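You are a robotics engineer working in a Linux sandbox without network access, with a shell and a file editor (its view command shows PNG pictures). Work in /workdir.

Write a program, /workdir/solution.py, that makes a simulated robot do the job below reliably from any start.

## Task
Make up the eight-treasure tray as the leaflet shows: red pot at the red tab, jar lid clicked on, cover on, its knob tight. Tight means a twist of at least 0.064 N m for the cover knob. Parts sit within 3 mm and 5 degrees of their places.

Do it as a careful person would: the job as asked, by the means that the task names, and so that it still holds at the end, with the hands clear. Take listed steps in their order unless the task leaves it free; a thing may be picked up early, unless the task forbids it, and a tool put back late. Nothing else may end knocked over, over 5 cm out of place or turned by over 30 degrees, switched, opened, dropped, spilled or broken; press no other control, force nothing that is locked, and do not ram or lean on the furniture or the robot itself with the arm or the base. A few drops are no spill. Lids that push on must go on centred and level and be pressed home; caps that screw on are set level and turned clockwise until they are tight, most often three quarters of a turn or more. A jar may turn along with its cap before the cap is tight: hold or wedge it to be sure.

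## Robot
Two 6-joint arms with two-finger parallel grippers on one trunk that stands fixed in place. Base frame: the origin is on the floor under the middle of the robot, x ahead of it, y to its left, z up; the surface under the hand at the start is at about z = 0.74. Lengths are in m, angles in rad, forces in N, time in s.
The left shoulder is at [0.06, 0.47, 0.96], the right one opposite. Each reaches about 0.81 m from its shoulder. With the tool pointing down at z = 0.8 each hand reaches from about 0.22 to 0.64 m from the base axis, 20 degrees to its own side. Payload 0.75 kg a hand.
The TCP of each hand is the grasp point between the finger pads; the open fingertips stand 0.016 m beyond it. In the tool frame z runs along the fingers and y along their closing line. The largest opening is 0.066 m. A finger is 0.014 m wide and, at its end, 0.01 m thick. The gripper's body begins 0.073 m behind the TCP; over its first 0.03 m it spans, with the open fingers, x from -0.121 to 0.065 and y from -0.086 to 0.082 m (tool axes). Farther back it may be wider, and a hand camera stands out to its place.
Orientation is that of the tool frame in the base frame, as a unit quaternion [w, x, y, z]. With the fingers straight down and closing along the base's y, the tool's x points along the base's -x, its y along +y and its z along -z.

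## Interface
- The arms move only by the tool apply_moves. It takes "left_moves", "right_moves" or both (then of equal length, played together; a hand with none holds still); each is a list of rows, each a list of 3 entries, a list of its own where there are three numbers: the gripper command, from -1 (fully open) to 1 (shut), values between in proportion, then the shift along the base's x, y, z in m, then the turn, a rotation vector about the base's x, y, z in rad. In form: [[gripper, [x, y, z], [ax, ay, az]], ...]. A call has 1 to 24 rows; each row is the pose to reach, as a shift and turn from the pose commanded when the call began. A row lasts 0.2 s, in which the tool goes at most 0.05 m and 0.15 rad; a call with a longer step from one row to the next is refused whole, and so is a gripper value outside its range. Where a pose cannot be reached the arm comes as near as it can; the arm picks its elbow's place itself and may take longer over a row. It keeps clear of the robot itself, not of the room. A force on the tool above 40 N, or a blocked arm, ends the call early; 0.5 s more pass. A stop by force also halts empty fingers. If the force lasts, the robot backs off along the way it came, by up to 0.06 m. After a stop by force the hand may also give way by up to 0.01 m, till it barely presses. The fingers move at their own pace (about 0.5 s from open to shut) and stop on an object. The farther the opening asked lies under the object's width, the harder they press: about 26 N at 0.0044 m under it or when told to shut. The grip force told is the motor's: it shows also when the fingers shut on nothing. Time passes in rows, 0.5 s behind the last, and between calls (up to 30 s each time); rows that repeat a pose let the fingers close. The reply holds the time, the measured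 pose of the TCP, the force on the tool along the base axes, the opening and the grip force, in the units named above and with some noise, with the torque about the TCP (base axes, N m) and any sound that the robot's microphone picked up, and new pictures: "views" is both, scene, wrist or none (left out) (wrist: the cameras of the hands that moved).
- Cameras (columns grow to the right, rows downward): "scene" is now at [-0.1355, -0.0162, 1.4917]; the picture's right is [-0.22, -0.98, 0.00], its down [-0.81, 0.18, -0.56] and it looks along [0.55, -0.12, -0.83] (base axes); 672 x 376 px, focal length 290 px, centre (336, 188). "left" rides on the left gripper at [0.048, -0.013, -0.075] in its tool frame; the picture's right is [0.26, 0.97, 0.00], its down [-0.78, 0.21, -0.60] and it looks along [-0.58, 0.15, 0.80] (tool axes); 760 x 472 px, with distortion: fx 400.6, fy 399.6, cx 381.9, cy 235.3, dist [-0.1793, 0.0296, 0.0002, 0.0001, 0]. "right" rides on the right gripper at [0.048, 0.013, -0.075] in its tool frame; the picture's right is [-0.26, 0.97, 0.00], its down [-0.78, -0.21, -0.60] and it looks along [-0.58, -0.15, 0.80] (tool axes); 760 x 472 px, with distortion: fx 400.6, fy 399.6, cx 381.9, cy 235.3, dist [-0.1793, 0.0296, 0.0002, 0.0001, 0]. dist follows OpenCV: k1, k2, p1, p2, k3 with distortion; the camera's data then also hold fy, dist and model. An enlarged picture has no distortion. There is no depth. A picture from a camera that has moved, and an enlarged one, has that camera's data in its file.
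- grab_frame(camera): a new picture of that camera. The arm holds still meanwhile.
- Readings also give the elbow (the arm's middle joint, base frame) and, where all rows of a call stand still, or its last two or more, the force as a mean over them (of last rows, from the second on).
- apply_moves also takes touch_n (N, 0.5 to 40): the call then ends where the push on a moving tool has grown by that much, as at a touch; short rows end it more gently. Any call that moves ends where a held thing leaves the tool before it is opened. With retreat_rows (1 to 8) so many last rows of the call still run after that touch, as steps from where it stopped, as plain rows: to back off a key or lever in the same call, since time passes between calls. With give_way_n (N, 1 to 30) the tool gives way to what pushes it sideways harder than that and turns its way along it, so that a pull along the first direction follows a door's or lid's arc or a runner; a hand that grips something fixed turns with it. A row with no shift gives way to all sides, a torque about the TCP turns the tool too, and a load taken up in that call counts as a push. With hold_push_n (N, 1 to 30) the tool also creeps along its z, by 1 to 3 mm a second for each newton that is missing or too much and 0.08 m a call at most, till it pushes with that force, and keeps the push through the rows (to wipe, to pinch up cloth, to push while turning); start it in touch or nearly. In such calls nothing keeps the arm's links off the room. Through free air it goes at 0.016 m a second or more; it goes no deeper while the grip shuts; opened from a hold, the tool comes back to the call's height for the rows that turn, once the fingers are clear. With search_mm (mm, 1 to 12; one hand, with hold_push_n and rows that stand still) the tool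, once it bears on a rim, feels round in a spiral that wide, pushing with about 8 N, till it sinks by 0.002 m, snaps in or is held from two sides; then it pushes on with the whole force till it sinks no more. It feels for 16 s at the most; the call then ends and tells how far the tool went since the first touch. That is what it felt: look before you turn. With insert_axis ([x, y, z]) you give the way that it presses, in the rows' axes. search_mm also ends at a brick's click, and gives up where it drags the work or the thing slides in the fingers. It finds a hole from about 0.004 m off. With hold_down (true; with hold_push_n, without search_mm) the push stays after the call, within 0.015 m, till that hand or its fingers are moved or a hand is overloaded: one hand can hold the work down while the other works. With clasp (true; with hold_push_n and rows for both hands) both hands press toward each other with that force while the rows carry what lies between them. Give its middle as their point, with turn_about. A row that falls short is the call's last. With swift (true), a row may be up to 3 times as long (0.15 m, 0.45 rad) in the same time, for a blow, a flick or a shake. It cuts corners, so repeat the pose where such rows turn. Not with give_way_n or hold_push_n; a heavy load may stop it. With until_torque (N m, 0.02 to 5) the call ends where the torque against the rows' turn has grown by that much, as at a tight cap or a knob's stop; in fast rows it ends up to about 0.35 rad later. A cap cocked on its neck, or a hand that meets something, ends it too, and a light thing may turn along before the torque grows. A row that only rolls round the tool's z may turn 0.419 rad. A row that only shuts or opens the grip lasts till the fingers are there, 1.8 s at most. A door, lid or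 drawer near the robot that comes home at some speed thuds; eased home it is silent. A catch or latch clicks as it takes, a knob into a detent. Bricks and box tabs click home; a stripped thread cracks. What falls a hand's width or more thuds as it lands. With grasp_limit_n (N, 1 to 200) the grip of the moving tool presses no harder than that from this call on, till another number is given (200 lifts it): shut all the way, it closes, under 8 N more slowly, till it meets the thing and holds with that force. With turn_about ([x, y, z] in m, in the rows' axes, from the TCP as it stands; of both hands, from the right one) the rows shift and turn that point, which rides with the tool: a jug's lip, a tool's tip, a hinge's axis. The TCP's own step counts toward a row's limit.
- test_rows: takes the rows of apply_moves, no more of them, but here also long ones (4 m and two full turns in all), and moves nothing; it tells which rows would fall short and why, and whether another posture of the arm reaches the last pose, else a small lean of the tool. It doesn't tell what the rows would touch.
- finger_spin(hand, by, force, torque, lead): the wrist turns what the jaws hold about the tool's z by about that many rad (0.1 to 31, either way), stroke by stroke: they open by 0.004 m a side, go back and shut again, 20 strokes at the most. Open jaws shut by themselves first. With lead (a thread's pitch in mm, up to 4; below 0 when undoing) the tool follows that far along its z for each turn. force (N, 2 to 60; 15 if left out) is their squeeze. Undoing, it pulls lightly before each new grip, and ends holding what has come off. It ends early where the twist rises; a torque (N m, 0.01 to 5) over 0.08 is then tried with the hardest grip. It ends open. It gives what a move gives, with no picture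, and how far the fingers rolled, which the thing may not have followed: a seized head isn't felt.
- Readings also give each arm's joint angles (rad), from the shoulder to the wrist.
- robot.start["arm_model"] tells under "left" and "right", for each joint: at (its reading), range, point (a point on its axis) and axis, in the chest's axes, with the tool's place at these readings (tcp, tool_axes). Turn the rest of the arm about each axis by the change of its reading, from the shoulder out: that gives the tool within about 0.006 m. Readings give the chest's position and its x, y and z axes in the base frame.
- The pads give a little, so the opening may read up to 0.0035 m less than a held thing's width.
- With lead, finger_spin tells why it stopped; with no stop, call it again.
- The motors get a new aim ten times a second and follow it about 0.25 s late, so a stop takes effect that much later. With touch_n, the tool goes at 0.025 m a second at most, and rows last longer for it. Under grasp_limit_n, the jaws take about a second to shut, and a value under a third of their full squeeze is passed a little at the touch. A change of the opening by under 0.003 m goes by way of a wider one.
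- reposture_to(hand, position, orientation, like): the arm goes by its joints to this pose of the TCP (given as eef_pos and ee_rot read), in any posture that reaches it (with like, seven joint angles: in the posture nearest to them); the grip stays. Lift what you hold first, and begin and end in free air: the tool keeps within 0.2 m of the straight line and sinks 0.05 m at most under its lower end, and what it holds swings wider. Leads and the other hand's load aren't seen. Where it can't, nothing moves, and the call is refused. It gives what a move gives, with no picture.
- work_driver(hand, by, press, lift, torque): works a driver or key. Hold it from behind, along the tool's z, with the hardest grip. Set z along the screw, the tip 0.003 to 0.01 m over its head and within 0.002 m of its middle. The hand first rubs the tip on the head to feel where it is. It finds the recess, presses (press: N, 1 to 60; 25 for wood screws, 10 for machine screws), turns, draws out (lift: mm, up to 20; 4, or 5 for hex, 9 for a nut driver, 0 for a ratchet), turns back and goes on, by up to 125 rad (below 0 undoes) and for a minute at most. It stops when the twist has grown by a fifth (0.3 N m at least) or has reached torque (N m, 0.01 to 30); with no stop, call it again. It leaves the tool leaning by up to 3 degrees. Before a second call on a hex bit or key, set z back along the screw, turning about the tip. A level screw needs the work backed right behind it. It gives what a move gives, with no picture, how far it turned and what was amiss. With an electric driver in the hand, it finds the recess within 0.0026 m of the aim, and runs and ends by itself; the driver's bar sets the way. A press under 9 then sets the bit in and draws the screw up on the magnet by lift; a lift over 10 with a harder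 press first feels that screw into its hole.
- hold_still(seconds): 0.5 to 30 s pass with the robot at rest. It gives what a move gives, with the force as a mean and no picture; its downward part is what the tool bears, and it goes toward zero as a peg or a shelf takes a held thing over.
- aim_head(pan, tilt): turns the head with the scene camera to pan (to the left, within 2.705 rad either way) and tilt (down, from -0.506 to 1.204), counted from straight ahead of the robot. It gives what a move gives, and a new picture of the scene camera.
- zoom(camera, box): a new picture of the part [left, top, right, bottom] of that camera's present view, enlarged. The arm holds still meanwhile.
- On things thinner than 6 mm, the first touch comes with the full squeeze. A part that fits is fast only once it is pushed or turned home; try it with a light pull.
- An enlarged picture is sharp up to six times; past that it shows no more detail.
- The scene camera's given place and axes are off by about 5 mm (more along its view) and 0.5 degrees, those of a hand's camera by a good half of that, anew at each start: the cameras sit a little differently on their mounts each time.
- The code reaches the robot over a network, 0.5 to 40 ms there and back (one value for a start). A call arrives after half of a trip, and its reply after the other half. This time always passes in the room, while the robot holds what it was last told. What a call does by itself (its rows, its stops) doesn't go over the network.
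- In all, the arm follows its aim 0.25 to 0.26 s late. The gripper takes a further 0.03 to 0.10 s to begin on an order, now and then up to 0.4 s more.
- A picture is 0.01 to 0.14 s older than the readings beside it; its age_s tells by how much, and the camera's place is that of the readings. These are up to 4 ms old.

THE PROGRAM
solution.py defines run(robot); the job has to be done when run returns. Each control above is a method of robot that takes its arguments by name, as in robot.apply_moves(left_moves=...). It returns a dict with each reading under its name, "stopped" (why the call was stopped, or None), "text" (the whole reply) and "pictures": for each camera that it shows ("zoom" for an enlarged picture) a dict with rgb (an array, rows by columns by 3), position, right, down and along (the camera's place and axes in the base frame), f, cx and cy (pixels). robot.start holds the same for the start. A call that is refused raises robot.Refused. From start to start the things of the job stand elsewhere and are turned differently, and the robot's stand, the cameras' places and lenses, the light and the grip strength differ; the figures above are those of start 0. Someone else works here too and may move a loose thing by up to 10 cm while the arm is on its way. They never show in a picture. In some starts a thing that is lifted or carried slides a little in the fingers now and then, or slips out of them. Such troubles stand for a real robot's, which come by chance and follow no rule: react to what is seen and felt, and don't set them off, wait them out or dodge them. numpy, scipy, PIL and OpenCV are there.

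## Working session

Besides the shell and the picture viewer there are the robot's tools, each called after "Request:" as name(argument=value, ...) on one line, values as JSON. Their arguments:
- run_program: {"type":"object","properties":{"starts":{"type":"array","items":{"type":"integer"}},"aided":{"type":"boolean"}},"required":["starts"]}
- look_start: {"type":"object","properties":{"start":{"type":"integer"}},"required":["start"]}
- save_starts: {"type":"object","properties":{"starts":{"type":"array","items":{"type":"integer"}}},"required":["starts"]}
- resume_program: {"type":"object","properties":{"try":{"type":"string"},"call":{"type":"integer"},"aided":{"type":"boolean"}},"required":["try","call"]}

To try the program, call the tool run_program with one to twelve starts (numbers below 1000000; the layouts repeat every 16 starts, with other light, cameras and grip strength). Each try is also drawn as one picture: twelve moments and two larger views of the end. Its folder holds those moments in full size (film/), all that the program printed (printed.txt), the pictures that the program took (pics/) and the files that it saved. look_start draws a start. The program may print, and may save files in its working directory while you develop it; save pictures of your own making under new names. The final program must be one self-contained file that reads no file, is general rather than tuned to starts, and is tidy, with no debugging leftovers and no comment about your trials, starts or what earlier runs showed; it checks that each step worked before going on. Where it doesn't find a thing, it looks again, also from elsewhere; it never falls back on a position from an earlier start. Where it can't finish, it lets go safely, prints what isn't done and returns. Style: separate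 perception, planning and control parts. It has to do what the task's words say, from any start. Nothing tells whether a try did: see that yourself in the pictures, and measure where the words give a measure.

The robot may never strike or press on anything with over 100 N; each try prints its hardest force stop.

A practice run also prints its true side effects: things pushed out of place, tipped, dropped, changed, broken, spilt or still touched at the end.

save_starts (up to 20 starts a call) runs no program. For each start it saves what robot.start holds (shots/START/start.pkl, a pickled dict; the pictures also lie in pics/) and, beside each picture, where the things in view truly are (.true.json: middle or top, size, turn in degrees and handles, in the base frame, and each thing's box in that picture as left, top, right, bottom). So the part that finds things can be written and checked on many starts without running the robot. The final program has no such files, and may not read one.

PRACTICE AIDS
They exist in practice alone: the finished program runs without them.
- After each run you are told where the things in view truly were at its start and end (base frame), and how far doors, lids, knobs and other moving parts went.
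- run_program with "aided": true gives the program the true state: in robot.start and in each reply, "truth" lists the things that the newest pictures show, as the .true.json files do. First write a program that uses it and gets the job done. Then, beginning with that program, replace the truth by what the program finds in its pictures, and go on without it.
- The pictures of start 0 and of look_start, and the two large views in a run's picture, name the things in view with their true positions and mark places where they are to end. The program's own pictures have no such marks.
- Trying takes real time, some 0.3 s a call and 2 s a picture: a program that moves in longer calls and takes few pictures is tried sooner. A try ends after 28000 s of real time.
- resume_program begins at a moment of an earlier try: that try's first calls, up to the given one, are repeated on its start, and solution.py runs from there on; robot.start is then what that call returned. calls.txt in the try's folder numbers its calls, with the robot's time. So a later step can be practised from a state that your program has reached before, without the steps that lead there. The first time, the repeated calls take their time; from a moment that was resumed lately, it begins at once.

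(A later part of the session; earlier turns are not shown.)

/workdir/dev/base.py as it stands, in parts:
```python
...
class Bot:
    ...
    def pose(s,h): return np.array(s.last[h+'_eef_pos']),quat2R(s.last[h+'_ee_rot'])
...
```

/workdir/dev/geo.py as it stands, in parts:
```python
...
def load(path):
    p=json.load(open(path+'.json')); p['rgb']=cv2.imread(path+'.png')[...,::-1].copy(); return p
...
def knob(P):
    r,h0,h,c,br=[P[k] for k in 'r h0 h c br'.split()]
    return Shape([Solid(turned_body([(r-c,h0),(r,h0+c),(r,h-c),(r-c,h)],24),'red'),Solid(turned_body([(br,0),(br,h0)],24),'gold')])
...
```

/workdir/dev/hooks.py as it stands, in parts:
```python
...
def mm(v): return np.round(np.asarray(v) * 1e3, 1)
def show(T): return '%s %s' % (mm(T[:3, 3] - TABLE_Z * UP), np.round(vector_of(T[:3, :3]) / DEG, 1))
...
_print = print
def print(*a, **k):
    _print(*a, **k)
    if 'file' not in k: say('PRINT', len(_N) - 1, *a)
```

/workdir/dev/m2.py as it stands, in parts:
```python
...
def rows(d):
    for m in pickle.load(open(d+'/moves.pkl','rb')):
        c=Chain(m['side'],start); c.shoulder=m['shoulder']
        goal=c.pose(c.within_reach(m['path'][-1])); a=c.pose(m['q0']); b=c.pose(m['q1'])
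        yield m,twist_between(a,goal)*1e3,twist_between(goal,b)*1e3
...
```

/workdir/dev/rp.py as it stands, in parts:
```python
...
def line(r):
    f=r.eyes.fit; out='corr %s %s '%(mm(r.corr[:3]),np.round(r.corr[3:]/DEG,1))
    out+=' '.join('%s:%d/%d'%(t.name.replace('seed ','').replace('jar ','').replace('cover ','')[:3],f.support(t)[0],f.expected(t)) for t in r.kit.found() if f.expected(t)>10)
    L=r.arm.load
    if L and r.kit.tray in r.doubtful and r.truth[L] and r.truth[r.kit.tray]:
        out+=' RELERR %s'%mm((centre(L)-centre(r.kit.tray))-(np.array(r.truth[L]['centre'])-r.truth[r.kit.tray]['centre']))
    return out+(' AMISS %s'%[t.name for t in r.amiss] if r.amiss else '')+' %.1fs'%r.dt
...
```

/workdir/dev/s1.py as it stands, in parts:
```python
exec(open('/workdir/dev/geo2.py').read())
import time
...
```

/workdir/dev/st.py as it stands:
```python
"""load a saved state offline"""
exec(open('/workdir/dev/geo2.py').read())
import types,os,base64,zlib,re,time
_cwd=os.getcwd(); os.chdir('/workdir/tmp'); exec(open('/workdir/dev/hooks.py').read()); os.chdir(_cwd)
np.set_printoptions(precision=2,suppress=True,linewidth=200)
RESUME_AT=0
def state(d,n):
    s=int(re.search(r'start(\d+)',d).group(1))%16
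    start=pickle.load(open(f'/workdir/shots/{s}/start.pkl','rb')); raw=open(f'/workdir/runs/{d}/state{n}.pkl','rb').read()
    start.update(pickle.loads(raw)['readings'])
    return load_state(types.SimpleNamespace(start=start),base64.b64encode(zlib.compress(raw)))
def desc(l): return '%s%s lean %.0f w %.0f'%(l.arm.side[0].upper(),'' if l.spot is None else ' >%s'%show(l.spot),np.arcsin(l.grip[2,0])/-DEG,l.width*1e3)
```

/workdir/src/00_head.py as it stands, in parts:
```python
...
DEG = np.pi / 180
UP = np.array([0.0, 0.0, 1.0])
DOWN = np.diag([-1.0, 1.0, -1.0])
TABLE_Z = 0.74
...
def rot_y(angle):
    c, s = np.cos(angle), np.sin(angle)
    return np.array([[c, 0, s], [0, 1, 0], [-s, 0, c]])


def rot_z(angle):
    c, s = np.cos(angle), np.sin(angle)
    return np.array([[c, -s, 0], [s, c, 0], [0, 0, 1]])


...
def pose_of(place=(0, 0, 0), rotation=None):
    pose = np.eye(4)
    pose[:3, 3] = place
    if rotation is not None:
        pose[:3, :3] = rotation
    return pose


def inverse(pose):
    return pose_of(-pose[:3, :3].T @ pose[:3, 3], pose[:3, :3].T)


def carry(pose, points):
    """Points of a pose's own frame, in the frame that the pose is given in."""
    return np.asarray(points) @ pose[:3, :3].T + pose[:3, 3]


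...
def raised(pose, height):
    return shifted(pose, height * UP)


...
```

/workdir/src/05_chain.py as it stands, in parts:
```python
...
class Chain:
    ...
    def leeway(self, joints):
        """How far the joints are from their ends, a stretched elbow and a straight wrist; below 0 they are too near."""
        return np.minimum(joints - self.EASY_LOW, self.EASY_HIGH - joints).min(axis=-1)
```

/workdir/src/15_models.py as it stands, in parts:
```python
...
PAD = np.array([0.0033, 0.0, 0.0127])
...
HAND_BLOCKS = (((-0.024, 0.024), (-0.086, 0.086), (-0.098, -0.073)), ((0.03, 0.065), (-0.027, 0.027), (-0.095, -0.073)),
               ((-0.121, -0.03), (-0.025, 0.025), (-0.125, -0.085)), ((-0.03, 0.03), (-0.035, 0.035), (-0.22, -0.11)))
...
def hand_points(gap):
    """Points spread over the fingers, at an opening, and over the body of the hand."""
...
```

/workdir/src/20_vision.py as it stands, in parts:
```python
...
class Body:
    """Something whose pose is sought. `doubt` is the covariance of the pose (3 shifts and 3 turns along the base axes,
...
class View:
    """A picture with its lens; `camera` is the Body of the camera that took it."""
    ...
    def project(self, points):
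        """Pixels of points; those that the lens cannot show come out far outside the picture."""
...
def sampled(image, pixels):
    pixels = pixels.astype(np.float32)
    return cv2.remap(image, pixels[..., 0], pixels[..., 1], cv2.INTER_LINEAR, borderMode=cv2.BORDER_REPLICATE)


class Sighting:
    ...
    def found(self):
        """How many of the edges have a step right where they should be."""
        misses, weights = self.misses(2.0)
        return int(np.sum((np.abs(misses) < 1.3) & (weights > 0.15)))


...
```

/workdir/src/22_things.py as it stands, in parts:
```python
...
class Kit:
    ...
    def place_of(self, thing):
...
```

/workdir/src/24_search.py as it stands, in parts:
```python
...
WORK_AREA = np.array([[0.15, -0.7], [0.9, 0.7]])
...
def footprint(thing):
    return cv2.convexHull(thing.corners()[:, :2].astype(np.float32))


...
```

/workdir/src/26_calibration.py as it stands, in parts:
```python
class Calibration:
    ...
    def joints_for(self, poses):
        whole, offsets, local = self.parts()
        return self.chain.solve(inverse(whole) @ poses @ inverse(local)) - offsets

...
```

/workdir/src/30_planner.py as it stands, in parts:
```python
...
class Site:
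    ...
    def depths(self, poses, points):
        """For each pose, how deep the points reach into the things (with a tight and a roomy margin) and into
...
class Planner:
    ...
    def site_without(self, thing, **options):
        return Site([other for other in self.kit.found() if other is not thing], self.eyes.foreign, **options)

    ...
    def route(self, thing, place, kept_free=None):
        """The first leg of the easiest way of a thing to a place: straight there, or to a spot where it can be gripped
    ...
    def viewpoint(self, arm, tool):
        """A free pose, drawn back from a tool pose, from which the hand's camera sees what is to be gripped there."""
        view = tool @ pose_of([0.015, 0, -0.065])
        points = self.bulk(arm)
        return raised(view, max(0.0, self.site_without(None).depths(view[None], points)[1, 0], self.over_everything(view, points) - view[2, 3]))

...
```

```bash
cd /workdir && n=$(grep -n "PRINT" runs/023_start55/dev.txt | head -1 | cut -d: -f1); sed -n "$((n-12)),$((n+22))p" runs/023_start55/dev.txt | cut -c1-260; cat dev/lk.py
```

```text
    lower_in done gap 4.8 F [0.2, -0.3, 3.3] h -0.4
      cover est [531.8  59.3  45.6] [-0.1 -0.1 -1.1] true ([0.538, 0.061, 0.789], -91.0, 0, [0.762, 0.816])
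[459] let_go 
    glare 0.11
    glare 0.14
  look088 t=656 left corr [ 0.2 -0.1 -0.2] [-0.  -0.1 -0. ] sd [0.8 0.8 0.2] tra:151/223 red:169/172 tea:229/233 ora:309/315 pur:194/198 yel:101/101 blu:169/173 pin:255/258 gre:125/167 cov:650/750  2.3s
    let_go done gap 19.9 F [5.5, -3.7, -0.4] rel [0.5 0.8 0. ] [ 0.  -0.  -0.1]
      cover est [532.2  59.2  21.5] [ 0.  0. -1.] true ([0.538, 0.061, 0.789], -91.0, 0, [0.762, 0.816])
[466] take 
[466] reach cover knob right lean 10 [374. -56.   0.] [ 0.  0. 30.]
  look089 t=670 right corr [0. 0. 0.] [-0. -0.  0.] sd [2.6 2.3 3.3]  AMISS ['cover knob'] 0.4s
  glance [] 0.1s
PRINT 471 Could not put the cover knob in its place: the cover knob is not where it should be.
[471] get_clear 
[480] survey 4.7s
[480] take 
[480] reach cover knob right lean 10 [374. -56.   0.] [ 0.  0. 30.]
  look090 t=690 right corr [0. 0. 0.] [ 0. -0.  0.] sd [2.6 2.3 3.3]  AMISS ['cover knob'] 0.4s
  glance [] 0.1s
PRINT 484 Could not put the cover knob in its place: the cover knob is not where it should be.
[484] get_clear 
[493] survey 5.3s
[493] take 
[493] reach cover knob right lean 10 [374. -56.   0.] [ 0.  0. 30.]
  look091 t=710 right corr [0. 0. 0.] [ 0.  0. -0.] sd [2.6 2.3 3.3]  AMISS ['cover knob'] 0.3s
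  glance [] 0.1s
PRINT 497 Could not put the cover knob in its place: the cover knob is not where it should be.
[497] get_clear 
[506] survey 4.4s
[506] take 
[506] reach cover knob right lean 10 [374. -56.   0.] [ 0.  0. 30.]
  look092 t=729 right corr [0. 0. 0.] [ 0. -0. -0.] sd [2.6 2.3 3.3]  AMISS ['cover knob'] 0.4s
  glance [] 0.2s
PRINT 510 Could not put the cover knob in its place: the cover knob is not where it should be.
[510] get_clear 
import sys,cv2,numpy as np
d=sys.argv[1]; ims=[cv2.imread('/workdir/runs/%s/look%03d.jpg'%(d,int(i))) for i in sys.argv[2:]]
h=max(im.shape[0] for im in ims); ims=[np.pad(im,((0,h-im.shape[0]),(0,0),(0,0))) for im in ims]
if len(ims)%2: ims.append(0*ims[0])
cv2.imwrite('/workdir/tmp/a.png',np.vstack([np.hstack(ims[k:k+2]) for k in range(0,len(ims),2)]))
```

```bash
cd /workdir && python3 dev/lk.py 023_start48 9 10 11 14 && cp tmp/a.png tmp/b.png && python3 dev/lk.py 023_start55 2 89; ls runs/023_start55/pics runs/023_start55/film 2>/dev/null | head; grep -n "PRINT" runs/023_start51/dev.txt; grep "cover knob est" runs/023_start55/dev.txt | head
```

```text
22:PRINT 45 Could not put the seed jar in its place: the seed jar is not where it should be.
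499:PRINT 906 The tray is made up and its knob is tight.
```

View /workdir/tmp/b.png

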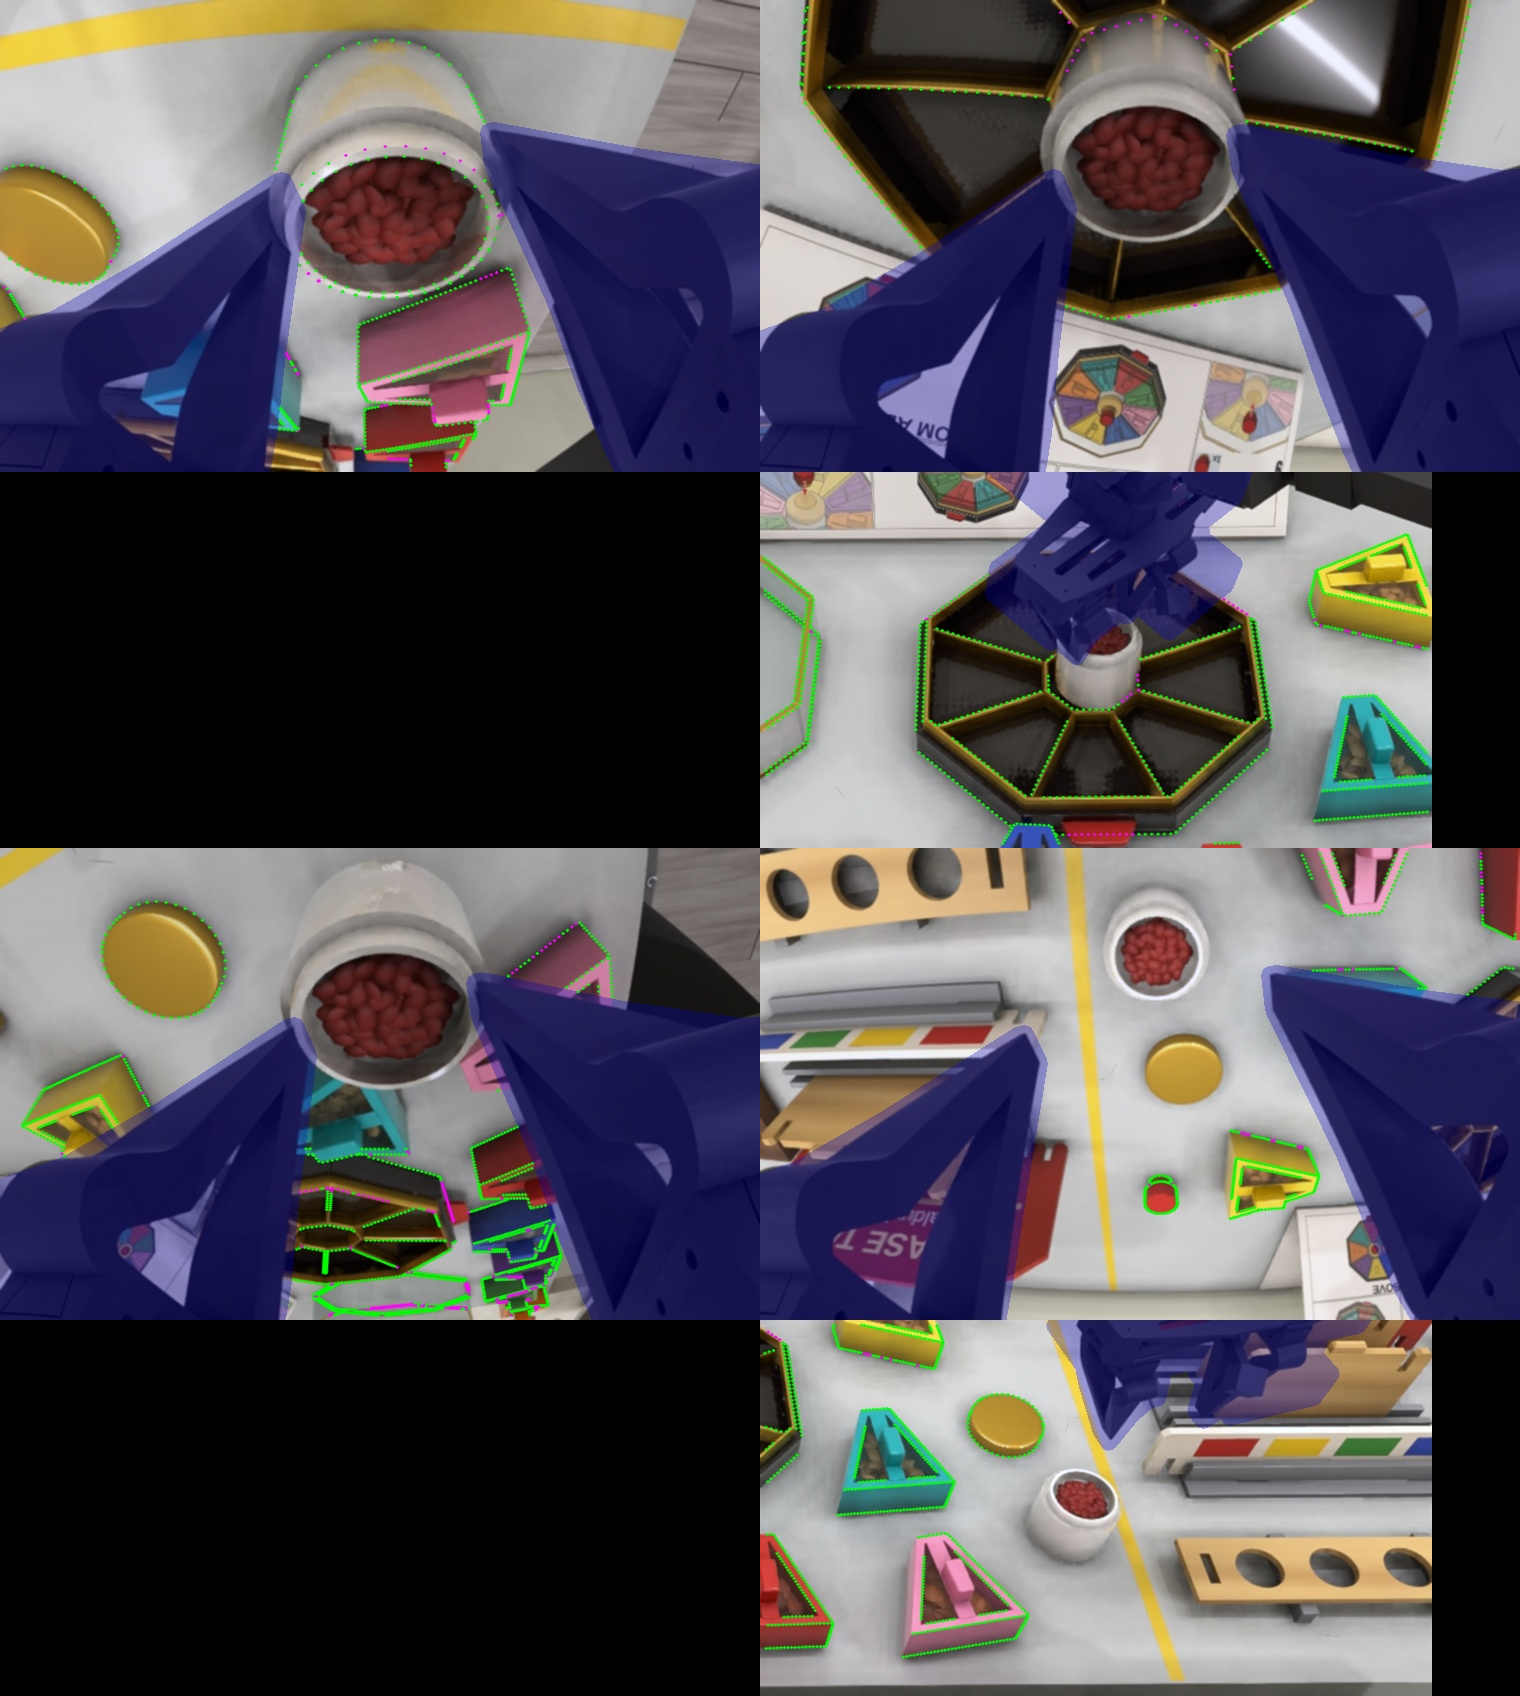

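View /workdir/tmp/a.png

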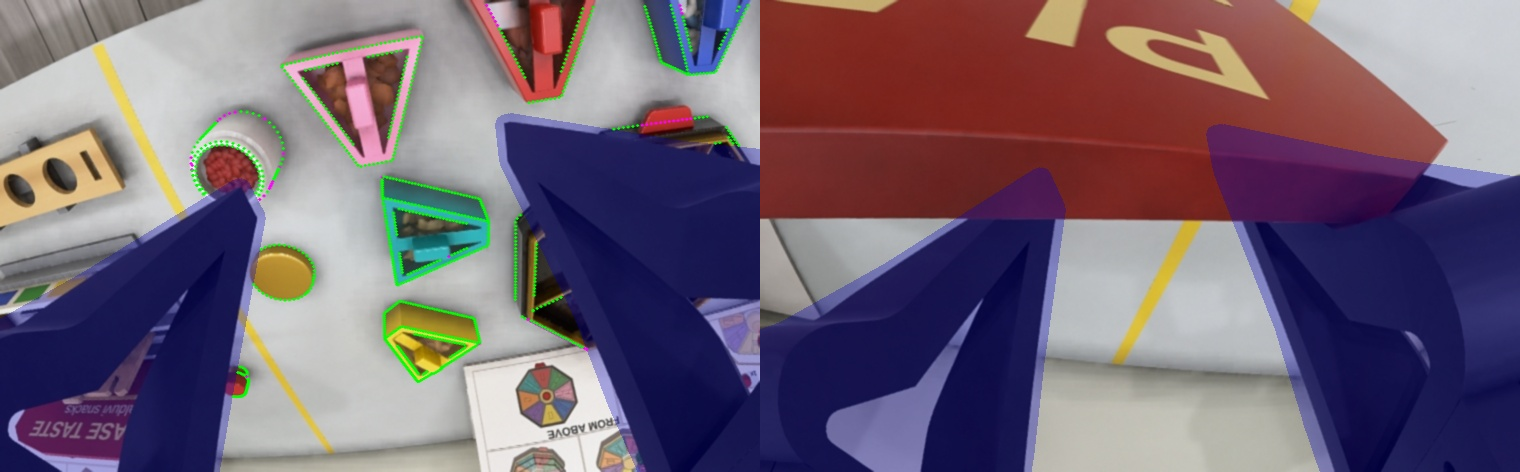

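```bash
cd /workdir && export OMP_NUM_THREADS=1 OPENBLAS_NUM_THREADS=1; cat > dev/f1.py <<'EOF'
exec(open('/workdir/dev/st.py').read())
ims=[]
for a in sys.argv[1:]:
    d,n=a.split(':'); j=state(d,n); H=j.eyes.foreign
    im=cv2.applyColorMap(np.clip(H/0.16*255,0,255).astype(np.uint8),cv2.COLORMAP_JET); im[H==0]=255
    im=cv2.resize(im,None,fx=3,fy=3,interpolation=cv2.INTER_NEAREST)
    px=lambda p:np.round((np.asarray(p)[...,:2]-WORK_AREA[0])/0.004*3)[...,::-1].astype(np.int32)
    for t in j.kit.found(): cv2.polylines(im,[px(footprint(t)[:,0])],True,(0,0,0),1)
    if d.endswith('55'):
        l=j.planner.route(j.kit.knob,j.kit.place_of(j.kit.knob)); T=j.kit.knob.pose@l.grip; V=j.planner.viewpoint(l.arm,T)
        _print(desc(l),show(T),show(V),'cam',mm(carry(V,l.arm.mount[:3,3])-TABLE_Z*UP)); s=j.planner.site_without(j.kit.knob); _print(s.depths(np.array([T,V]),hand_points(0.043)))
        for p in carry(V,hand_points(0.043)): cv2.circle(im,tuple(px(p)),1,(255,0,255),-1)
    ims.append(im[::-1,::-1])
cv2.imwrite('tmp/a.png',np.vstack(ims))
EOF
python3 dev/f1.py 023_start55:466 023_start48:33
```

```text
R >[374. -56.   0.] [ 0.  0. 30.] lean 10 w 29 [ 656.8 -409.3   28.9] [-44.5 164.4   3.9] [ 634.3 -422.4   90.3] [-44.5 164.4   3.9] cam [ 576.7 -439.8  151.6]
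[[-0.01 -0.07]
 [-0.01 -0.07]
 [ 0.08  0.06]]
```

View /workdir/tmp/a.png

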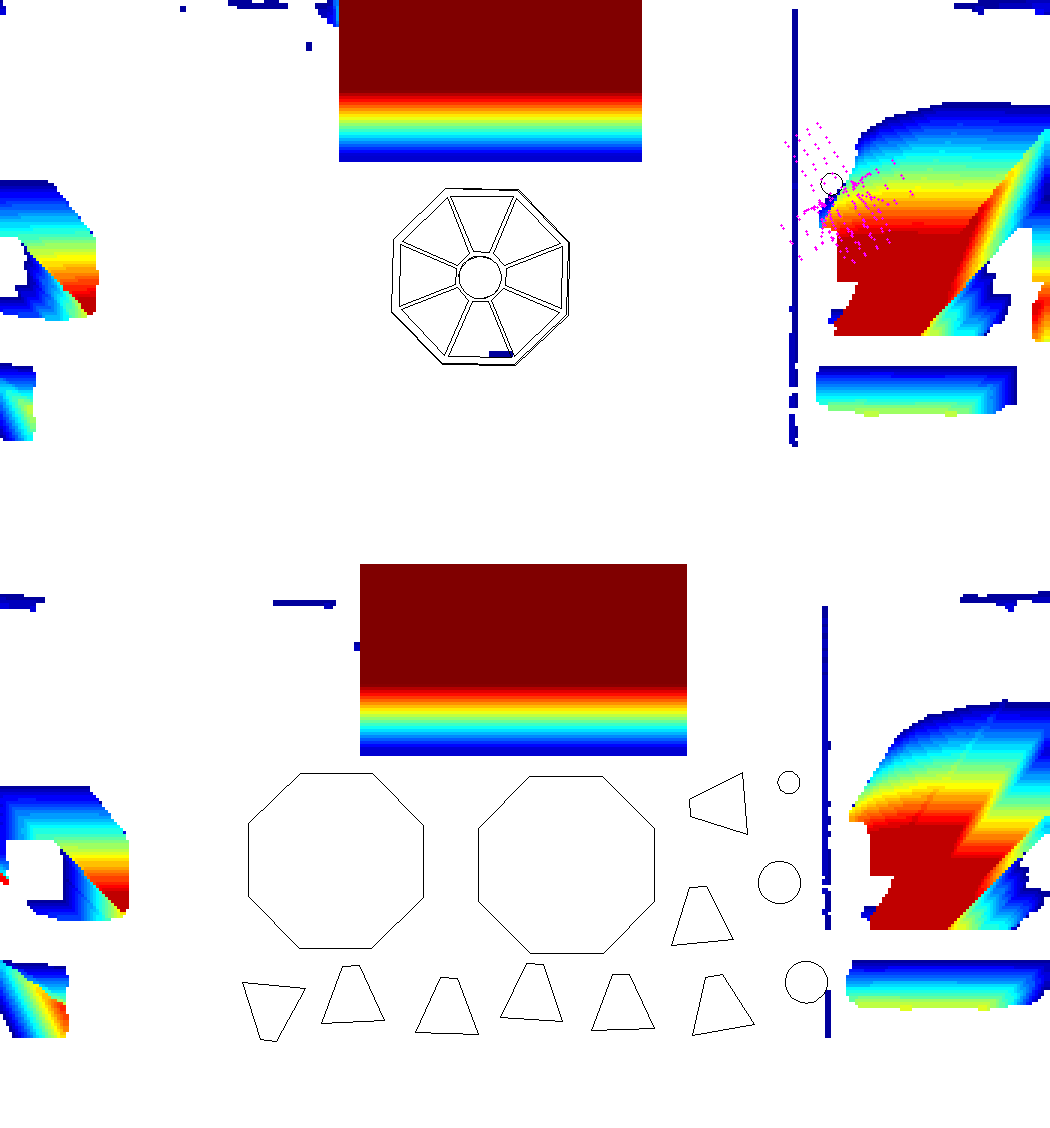

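View /workdir/runs/023_start55/film.png

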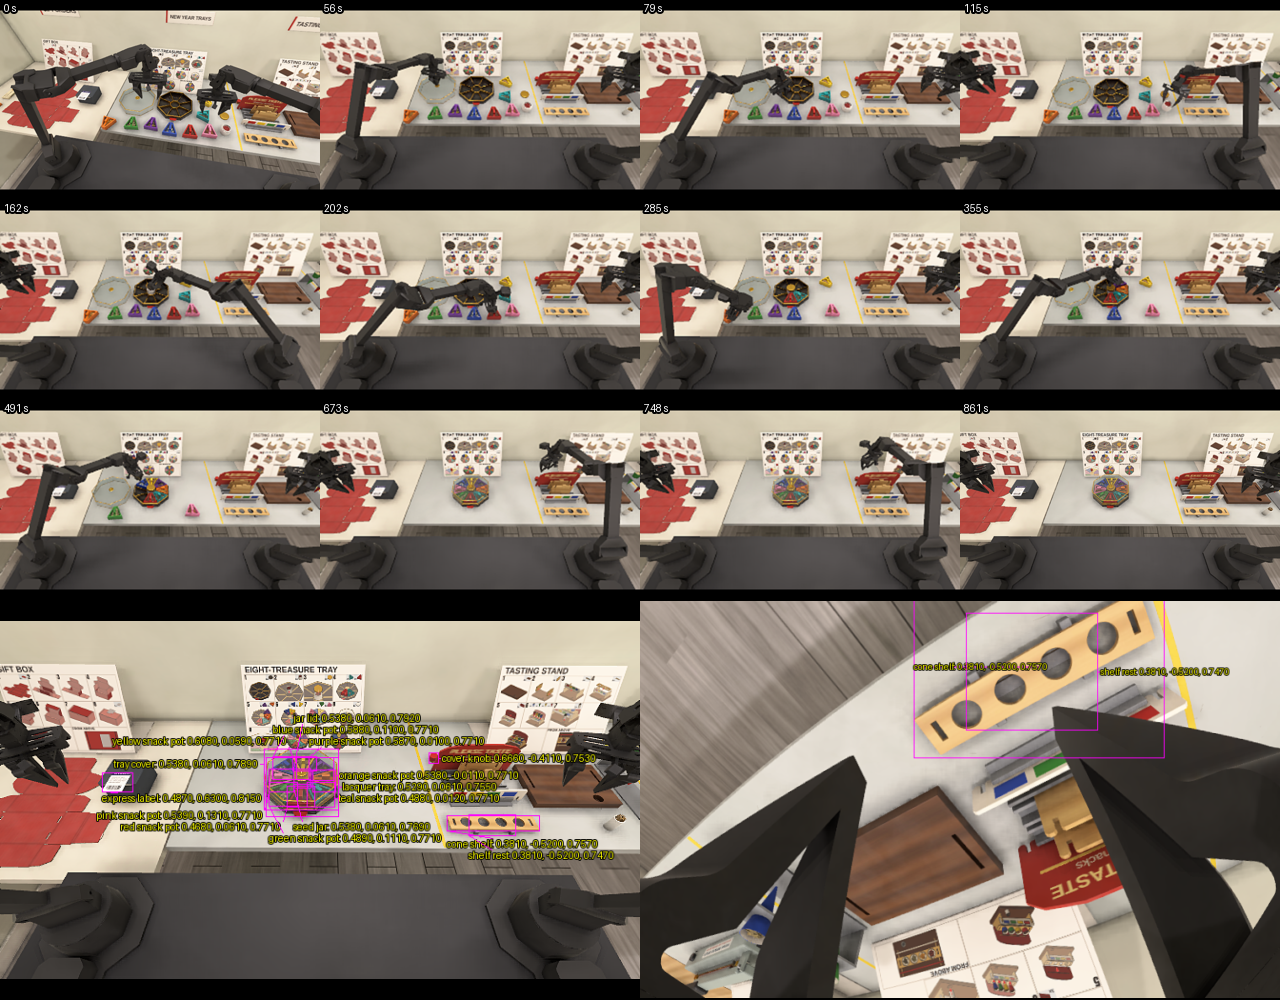

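```bash
cd /workdir && python3 - <<'EOF'
import json,glob
seen={}
for f in glob.glob('shots/7/pics/*.true.json'):
    for t in json.load(open(f))['things']:
        seen[(t['name'],tuple(t['centre']))]=t
for k,t in seen.items():
    if 'pot' not in k[0]: print({a:b for a,b in t.items() if a not in('box','handles')})
import pickle
for f in sorted(glob.glob('runs/023_start55/look*.pkl')):
    for t in pickle.load(open(f,'rb'))['truth'] or []:
        if (t['name'],) not in seen and not any(k[0]==t['name'] for k in seen): seen[(t['name'],)]=t; print('+',{a:b for a,b in t.items() if a not in('box','handles')})
print()
for s in range(16):
    T={t['name']:t for f in glob.glob(f'shots/{s}/pics/*.true.json') for t in json.load(open(f))['things']}
    tr=T['lacquer tray']['centre']
    print(s,tr[:2],{n:[round(T[n]['centre'][k]-tr[k],3) for k in (0,1)] for n in ('cover knob','jar lid','seed jar','yellow snack pot','orange snack pot') if n in T})
EOF
```

```text
{'name': 'lacquer tray', 'centre': [0.554, 0.025, 0.755], 'size': [0.235, 0.252, 0.031], 'yaw': -90.0, 'tilt': 0, 'foot_top_z': [0.74, 0.771]}
{'name': 'seed jar', 'centre': [0.405, -0.285, 0.763], 'size': [0.056, 0.056, 0.047], 'yaw': -15.0, 'tilt': 0, 'foot_top_z': [0.74, 0.787]}
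{'name': 'tray cover', 'centre': [0.555, 0.284, 0.767], 'size': [0.233, 0.233, 0.054], 'yaw': -90.0, 'tilt': 0, 'foot_top_z': [0.74, 0.794]}
{'name': 'jar lid', 'centre': [0.525, -0.299, 0.746], 'size': [0.057, 0.057, 0.012], 'yaw': -173.0, 'tilt': 0, 'foot_top_z': [0.74, 0.752]}
{'name': 'cover knob', 'centre': [0.666, -0.411, 0.753], 'size': [0.03, 0.03, 0.026], 'yaw': -140.0, 'tilt': 0, 'foot_top_z': [0.74, 0.766]}
+ {'name': 'cone shelf', 'centre': [0.381, -0.52, 0.757], 'size': [0.262, 0.052, 0.006], 'yaw': -90.0, 'tilt': 0, 'foot_top_z': [0.754, 0.76]}
+ {'name': 'shelf rest', 'centre': [0.381, -0.52, 0.747], 'size': [0.118, 0.068, 0.014], 'yaw': -90.0, 'tilt': 0, 'foot_top_z': [0.74, 0.754]}
+ {'name': 'label rail', 'centre': [0.478, -0.52, 0.771], 'size': [0.262, 0.006, 0.05], 'yaw': -90.0, 'tilt': 0, 'foot_top_z': [0.746, 0.796]}
+ {'name': 'express label', 'centre': [0.487, 0.63, 0.815], 'size': [0.06, 0.08, 0.0], 'yaw': -90.0, 'tilt': 0, 'foot_top_z': [0.815, 0.816]}
+ {'name': 'gift box right inner wall', 'centre': [0.364, 0.686, 0.741], 'moves': 'turns', 'axis': [-1.0, 0.0, 0.0], 'pivot': [0.364, 0.722, 0.741], 'now': 0.0, 'shut_open': [90.0, 0.0]}
+ {'name': 'gift box right wall top', 'centre': [0.364, 0.725, 0.741], 'moves': 'turns', 'axis': [-1.0, 0.0, 0.0], 'pivot': [0.364, 0.729, 0.741], 'now': 0.0, 'shut_open': [90.0, 0.0]}
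+ {'name': 'leaflet', 'centre': [0.795, 0.06, 0.873], 'size': [0.42, 0.193, 0.265], 'yaw': -89.0, 'tilt': 0, 'foot_top_z': [0.74, 1.005]}
+ {'name': 'side board', 'centre': [0.52, -0.52, 0.795], 'size': [0.132, 0.006, 0.099], 'yaw': -90.0, 'tilt': 0, 'foot_top_z': [0.746, 0.845]}
+ {'name': 'board rest', 'centre': [0.541, -0.52, 0.752], 'size': [0.2, 0.17, 0.024], 'yaw': -90.0, 'tilt': 0, 'foot_top_z': [0.74, 0.764]}
+ {'name': 'sign board', 'centre': [0.604, -0.52, 0.813], 'size': [0.262, 0.006, 0.134], 'yaw': -90.0, 'tilt': 0, 'foot_top_z': [0.746, 0.88]}
+ {'name': 'label feeder', 'centre': [0.53, 0.63, 0.777], 'size': [0.12, 0.118, 0.075], 'yaw': -90.0, 'tilt': 0, 'foot_top_z': [0.74, 0.815]}

0 [0.505, -0.025] {'cover knob': [0.105, -0.334], 'jar lid': [-0.029, -0.321], 'seed jar': [-0.163, -0.355], 'yellow snack pot': [0.073, -0.237], 'orange snack pot': [-0.201, 0.358]}
1 [0.505, -0.025] {'cover knob': [0.199, -0.273], 'jar lid': [-0.01, -0.359], 'seed jar': [-0.127, -0.358], 'yellow snack pot': [0.074, -0.219], 'orange snack pot': [-0.18, 0.385]}
2 [0.505, -0.025] {'cover knob': [0.125, -0.346], 'jar lid': [-0.101, -0.357], 'seed jar': [-0.196, -0.345], 'yellow snack pot': [0.072, -0.24], 'orange snack pot': [-0.188, 0.42]}
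3 [0.505, -0.025] {'cover knob': [0.029, -0.327], 'jar lid': [-0.078, -0.292], 'seed jar': [-0.155, -0.364], 'yellow snack pot': [0.07, -0.185], 'orange snack pot': [-0.193, 0.403]}
4 [0.605, 0.075] {'cover knob': [0.103, -0.336], 'jar lid': [0.01, -0.35], 'seed jar': [-0.107, -0.313], 'yellow snack pot': [0.076, -0.228], 'orange snack pot': [-0.185, 0.348]}
5 [0.505, -0.025] {'cover knob': [0.122, -0.349], 'jar lid': [0.062, -0.198], 'seed jar': [-0.122, -0.357], 'yellow snack pot': [0.16, -0.251], 'orange snack pot': [-0.177, 0.347]}
6 [0.505, 0.025] {'cover knob': [0.063, -0.302], 'jar lid': [-0.006, -0.342], 'seed jar': [-0.129, -0.351], 'yellow snack pot': [0.086, -0.19], 'orange snack pot': [-0.186, 0.389]}
7 [0.554, 0.025] {'cover knob': [0.112, -0.436], 'jar lid': [-0.029, -0.324], 'seed jar': [-0.149, -0.31], 'yellow snack pot': [0.068, -0.215], 'orange snack pot': [-0.219, 0.391]}
8 [0.505, -0.025] {'cover knob': [0.053, -0.3], 'jar lid': [-0.068, -0.327], 'seed jar': [-0.196, -0.33], 'yellow snack pot': [0.061, -0.206], 'orange snack pot': [-0.176, 0.344]}
9 [0.555, 0.025] {'cover knob': [0.163, -0.336], 'jar lid': [0.043, -0.343], 'seed jar': [-0.2, -0.307], 'yellow snack pot': [0.059, -0.188], 'orange snack pot': [-0.223, 0.355]}
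10 [0.505, 0.075] {'cover knob': [0.196, -0.35], 'jar lid': [-0.019, -0.359], 'seed jar': [-0.14, -0.352], 'yellow snack pot': [0.076, -0.257], 'orange snack pot': [-0.194, 0.361]}
11 [0.505, -0.125] {'cover knob': [0.083, -0.338], 'jar lid': [-0.042, -0.353], 'seed jar': [-0.171, -0.355], 'yellow snack pot': [0.06, -0.206], 'orange snack pot': [-0.175, 0.371]}
12 [0.505, -0.025] {'cover knob': [0.082, -0.345], 'jar lid': [-0.034, -0.348], 'seed jar': [-0.135, -0.343], 'yellow snack pot': [0.036, -0.243], 'orange snack pot': [-0.18, 0.417]}
13 [0.505, -0.025] {'cover knob': [0.22, -0.381], 'jar lid': [0.022, -0.326], 'seed jar': [-0.111, -0.339], 'yellow snack pot': [0.215, -0.29], 'orange snack pot': [-0.221, 0.344]}
14 [0.505, -0.125] {'cover knob': [0.153, -0.35], 'jar lid': [-0.001, -0.337], 'seed jar': [-0.149, -0.336], 'yellow snack pot': [0.074, -0.195], 'orange snack pot': [-0.16, 0.409]}
15 [0.555, -0.125] {'cover knob': [0.161, -0.353], 'jar lid': [-0.022, -0.338], 'seed jar': [-0.189, -0.351], 'yellow snack pot': [0.088, -0.215], 'orange snack pot': [-0.188, 0.387]}
```

```bash
cd /workdir && export OMP_NUM_THREADS=1 OPENBLAS_NUM_THREADS=1; cat > dev/f2.py <<'EOF'
exec(open('/workdir/dev/geo2.py').read())
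st=pickle.load(open('runs/022_start32/survey9.pkl','rb')); z=st['zooms'][3]
v=View(dict(z,rgb=cv2.imdecode(z['rgb'],1)),Body(st['head'][0]))
im=cv2.imdecode(z['rgb'],1)[...,::-1]
print(im.shape)
# rectify on the sign's plane x = 0.554 (layout 0)
ys=np.arange(-0.36,-0.72,-0.0005); zs=np.arange(0.92,0.73,-0.0005)
P=np.stack(np.broadcast_arrays(0.552,ys[None],zs[:,None]),-1)
r=sampled(im.copy(),v.project(P))
for k in range(0,len(ys),40): cv2.line(r,(k,0),(k,8),(0,0,0),1); cv2.putText(r,'%.0f'%(ys[k]*1e3),(k,20),0,0.35,(255,0,0))
for k in range(0,len(zs),40): cv2.line(r,(0,k),(8,k),(0,0,0),1); cv2.putText(r,'%.0f'%((zs[k]-.74)*1e3),(10,k+4),0,0.35,(255,0,0))
cv2.imwrite('tmp/a.png',np.vstack([np.pad(im,((0,0),(0,max(0,720-im.shape[1])),(0,0)))[:,:720],r[:,:720]]))
EOF
python3 dev/f2.py; ls pics | head -30
```

```text
(376, 672, 3)
```

View /workdir/tmp/a.png

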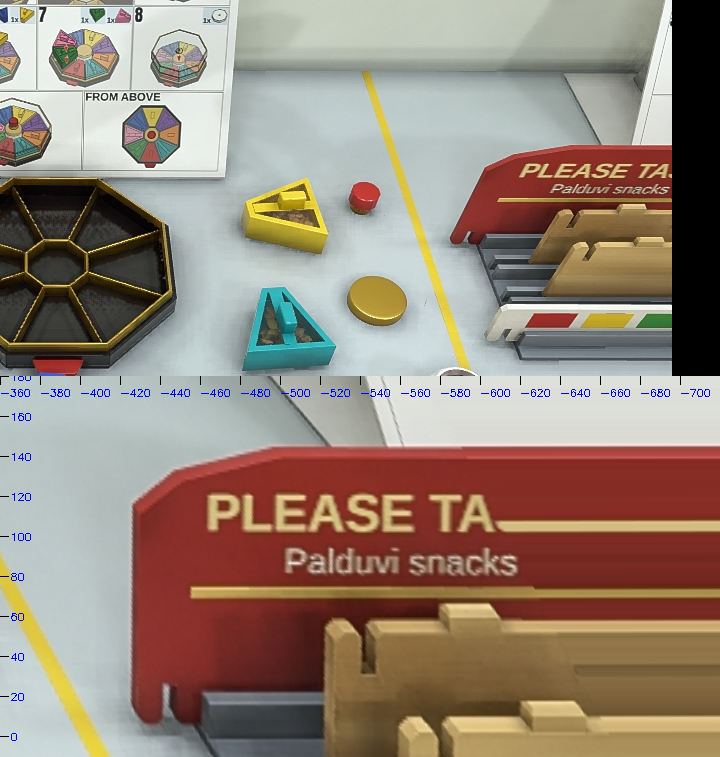

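```bash
cd /workdir && export OMP_NUM_THREADS=1 OPENBLAS_NUM_THREADS=1; cat > dev/f3.py <<'EOF'
exec(open('/workdir/dev/st.py').read())
from scipy.spatial import cKDTree
j=state('023_start55',466); arm=j.arms[1]; knob=j.kit.knob; pl=j.planner
off=knob.pose[:3,3]-[0.666,-0.411,0.74]; _print(off)
ys,zs=np.meshgrid(np.arange(-0.389,-0.65,-0.002),np.arange(0.006,0.141,0.002))
top=np.interp(-ys,[0.389,0.409,0.459],[0.112,0.128,0.14]); m=zs<=top
S=np.vstack([np.c_[np.full(m.sum(),x),ys[m],zs[m]+0.74] for x in (0.601,0.607)])+off
def clear(T,gap=0.043):
    P=carry(inverse(T),S); d=[]
    for b in HAND_BLOCKS:
        b=np.array(b); d.append(np.linalg.norm(np.maximum(0,np.maximum(b[:,0]-P,P-b[:,1])),axis=1).min())
    f=carry(T,hand_points(gap)[:64]); d.append(tree.query(f)[0].min())
    return d
tree=cKDTree(S); rows=[]
for up in (0,0.006):
 for az in range(0,360,5):
  for lean in range(-20,76,5):
    R=rot_z(az*DEG)@rot_y(-lean*DEG)@DOWN; T=pose_of(knob.pose[:3,3]+knob.handle.place+(up+0.004*np.cos(lean*DEG)+0.005*abs(np.sin(lean*DEG)))*UP-R@PAD,R)
    q=arm.calibration.joints_for(T); lw=min(arm.chain.leeway(q),arm.chain.leeway(arm.calibration.joints_for(raised(T,0.04))))
    if lw<-0.12: continue
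    low=carry(T,hand_points(0.043))[:,2].min()-0.74
    if low<0.004: continue
    d=clear(T); rows.append((min(d),up,az,lean,lw,np.round(np.array(d)*1e3),q.round(2)))
for r in sorted(rows,key=lambda r:-r[0])[:40]: _print('%.1f up %.3f az %d lean %d leeway %.2f'%(r[0]*1e3,*r[1:5]),*r[5:])
EOF
python3 dev/f3.py
```

```text
[-0.01  0.   -0.  ]
4.9 up 0.000 az 290 lean 50 leeway -0.06 [ 5. 47. 24. 36.  5.] [ 0.37  1.25  0.65 -0.91  1.37  1.9 ]
4.9 up 0.006 az 290 lean 50 leeway -0.05 [ 5. 47. 25. 38.  5.] [ 0.37  1.24  0.66 -0.91  1.38  1.89]
4.0 up 0.000 az 290 lean 55 leeway -0.11 [12. 49. 25. 43.  4.] [ 0.39  1.3   0.62 -0.99  1.41  1.93]
4.0 up 0.006 az 290 lean 55 leeway -0.09 [12. 49. 27. 44.  4.] [ 0.39  1.28  0.63 -0.99  1.41  1.93]
3.3 up 0.006 az 285 lean 45 leeway -0.12 [ 3. 49. 28. 38.  8.] [ 0.35  1.31  0.46 -0.8   1.48  1.83]
1.5 up 0.000 az 300 lean 55 leeway 0.05 [ 3. 39. 16. 32.  1.] [ 0.39  1.14  0.96 -1.09  1.18  2.  ]
1.5 up 0.006 az 300 lean 55 leeway 0.07 [ 3. 39. 17. 33.  1.] [ 0.39  1.12  0.96 -1.09  1.18  1.99]
1.4 up 0.000 az 305 lean 60 leeway 0.08 [ 5. 35. 12. 35.  1.] [ 0.41  1.11  1.08 -1.24  1.12  2.1 ]
1.4 up 0.006 az 305 lean 60 leeway 0.10 [ 5. 35. 14. 35.  1.] [ 0.41  1.09  1.08 -1.24  1.12  2.09]
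1.2 up 0.000 az 300 lean 60 leeway 0.02 [ 9. 40. 17. 39.  1.] [ 0.41  1.17  0.95 -1.18  1.22  2.06]
1.2 up 0.006 az 300 lean 60 leeway 0.04 [ 9. 40. 19. 39.  1.] [ 0.41  1.15  0.96 -1.17  1.22  2.05]
1.1 up 0.000 az 310 lean 60 leeway 0.13 [ 2. 30.  7. 31.  1.] [ 0.4   1.06  1.19 -1.32  1.03  2.14]
1.1 up 0.006 az 310 lean 60 leeway 0.15 [ 2. 30.  8. 31.  1.] [ 0.4   1.04  1.2  -1.31  1.03  2.13]
0.9 up 0.000 az 295 lean 50 leeway 0.02 [ 1. 42. 19. 31.  1.] [ 0.37  1.17  0.82 -0.95  1.25  1.92]
0.9 up 0.006 az 295 lean 50 leeway 0.03 [ 1. 42. 20. 33.  1.] [ 0.37  1.16  0.83 -0.95  1.26  1.91]
0.8 up 0.000 az 295 lean 60 leeway -0.05 [13. 46. 22. 45.  1.] [ 0.41  1.24  0.79 -1.12  1.32  2.02]
0.8 up 0.006 az 295 lean 60 leeway -0.04 [13. 46. 24. 45.  1.] [ 0.41  1.23  0.8  -1.12  1.33  2.01]
0.5 up 0.000 az 295 lean 55 leeway -0.01 [ 7. 44. 20. 37.  1.] [ 0.39  1.2   0.81 -1.04  1.29  1.97]
0.5 up 0.006 az 295 lean 55 leeway 0.00 [ 7. 44. 22. 38.  1.] [ 0.39  1.19  0.82 -1.04  1.29  1.97]
0.0 up 0.000 az 0 lean 5 leeway 0.06 [29.  0. 82. 22. 29.] [ 0.11  1.13  0.66 -0.02  1.26  0.15]
0.0 up 0.000 az 0 lean 10 leeway 0.16 [19.  0. 71. 11. 24.] [ 0.11  1.03  0.87 -0.04  1.07  0.16]
0.0 up 0.000 az 0 lean 15 leeway 0.24 [10.  0. 60.  0. 19.] [ 0.11  0.95  1.04 -0.05  0.89  0.18]
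0.0 up 0.000 az 0 lean 20 leeway 0.29 [ 2.  0. 48.  0. 14.] [ 0.12  0.9   1.17 -0.07  0.73  0.2 ]
0.0 up 0.000 az 0 lean 25 leeway 0.22 [ 0.  0. 37.  0.  9.] [ 0.12  0.85  1.28 -0.11  0.57  0.23]
0.0 up 0.000 az 0 lean 30 leeway 0.07 [ 0.  1. 26.  0.  6.] [ 0.13  0.82  1.38 -0.17  0.42  0.29]
0.0 up 0.000 az 0 lean 35 leeway -0.08 [ 0.  6. 15.  0.  5.] [ 0.13  0.8   1.47 -0.29  0.27  0.41]
0.0 up 0.000 az 0 lean 55 leeway -0.07 [ 0. 21.  0. 16.  5.] [ 0.15  0.8   1.71 -2.81  0.35  2.95]
0.0 up 0.000 az 5 lean 5 leeway 0.06 [28.  0. 82. 23. 27.] [ 0.11  1.13  0.66 -0.02  1.26  0.06]
0.0 up 0.000 az 5 lean 10 leeway 0.16 [18.  0. 72. 12. 21.] [ 0.11  1.03  0.88 -0.02  1.06  0.06]
0.0 up 0.000 az 5 lean 15 leeway 0.24 [ 9.  0. 61.  1. 16.] [ 0.11  0.95  1.04 -0.02  0.89  0.07]
0.0 up 0.000 az 5 lean 20 leeway 0.30 [ 0.  0. 50.  0. 10.] [ 0.11  0.89  1.17 -0.02  0.72  0.07]
0.0 up 0.000 az 5 lean 25 leeway 0.22 [ 0.  0. 39.  0.  5.] [ 0.11  0.85  1.29 -0.03  0.57  0.07]
0.0 up 0.000 az 5 lean 30 leeway 0.06 [ 0.  0. 27.  0.  1.] [ 0.11  0.82  1.39 -0.04  0.41  0.08]
0.0 up 0.000 az 5 lean 35 leeway -0.09 [ 0.  3. 16.  0.  1.] [ 0.11  0.8   1.47 -0.05  0.26  0.1 ]
0.0 up 0.000 az 10 lean 5 leeway 0.06 [25.  0. 79. 22. 25.] [ 0.1   1.13  0.66 -0.01  1.26 -0.03]
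0.0 up 0.000 az 10 lean 10 leeway 0.16 [16.  0. 70. 11. 19.] [ 0.1   1.03  0.87  0.    1.06 -0.04]
0.0 up 0.000 az 10 lean 15 leeway 0.24 [ 7.  0. 60.  0. 14.] [ 0.1   0.95  1.04  0.01  0.89 -0.05]
0.0 up 0.000 az 10 lean 20 leeway 0.29 [ 0.  0. 49.  0.  9.] [ 0.1   0.9   1.17  0.03  0.73 -0.06]
0.0 up 0.000 az 10 lean 25 leeway 0.22 [ 0.  0. 39.  0.  3.] [ 0.09  0.85  1.28  0.05  0.57 -0.09]
0.0 up 0.000 az 10 lean 30 leeway 0.07 [ 0.  0. 28.  0.  1.] [ 0.09  0.82  1.38  0.09  0.42 -0.13]
```

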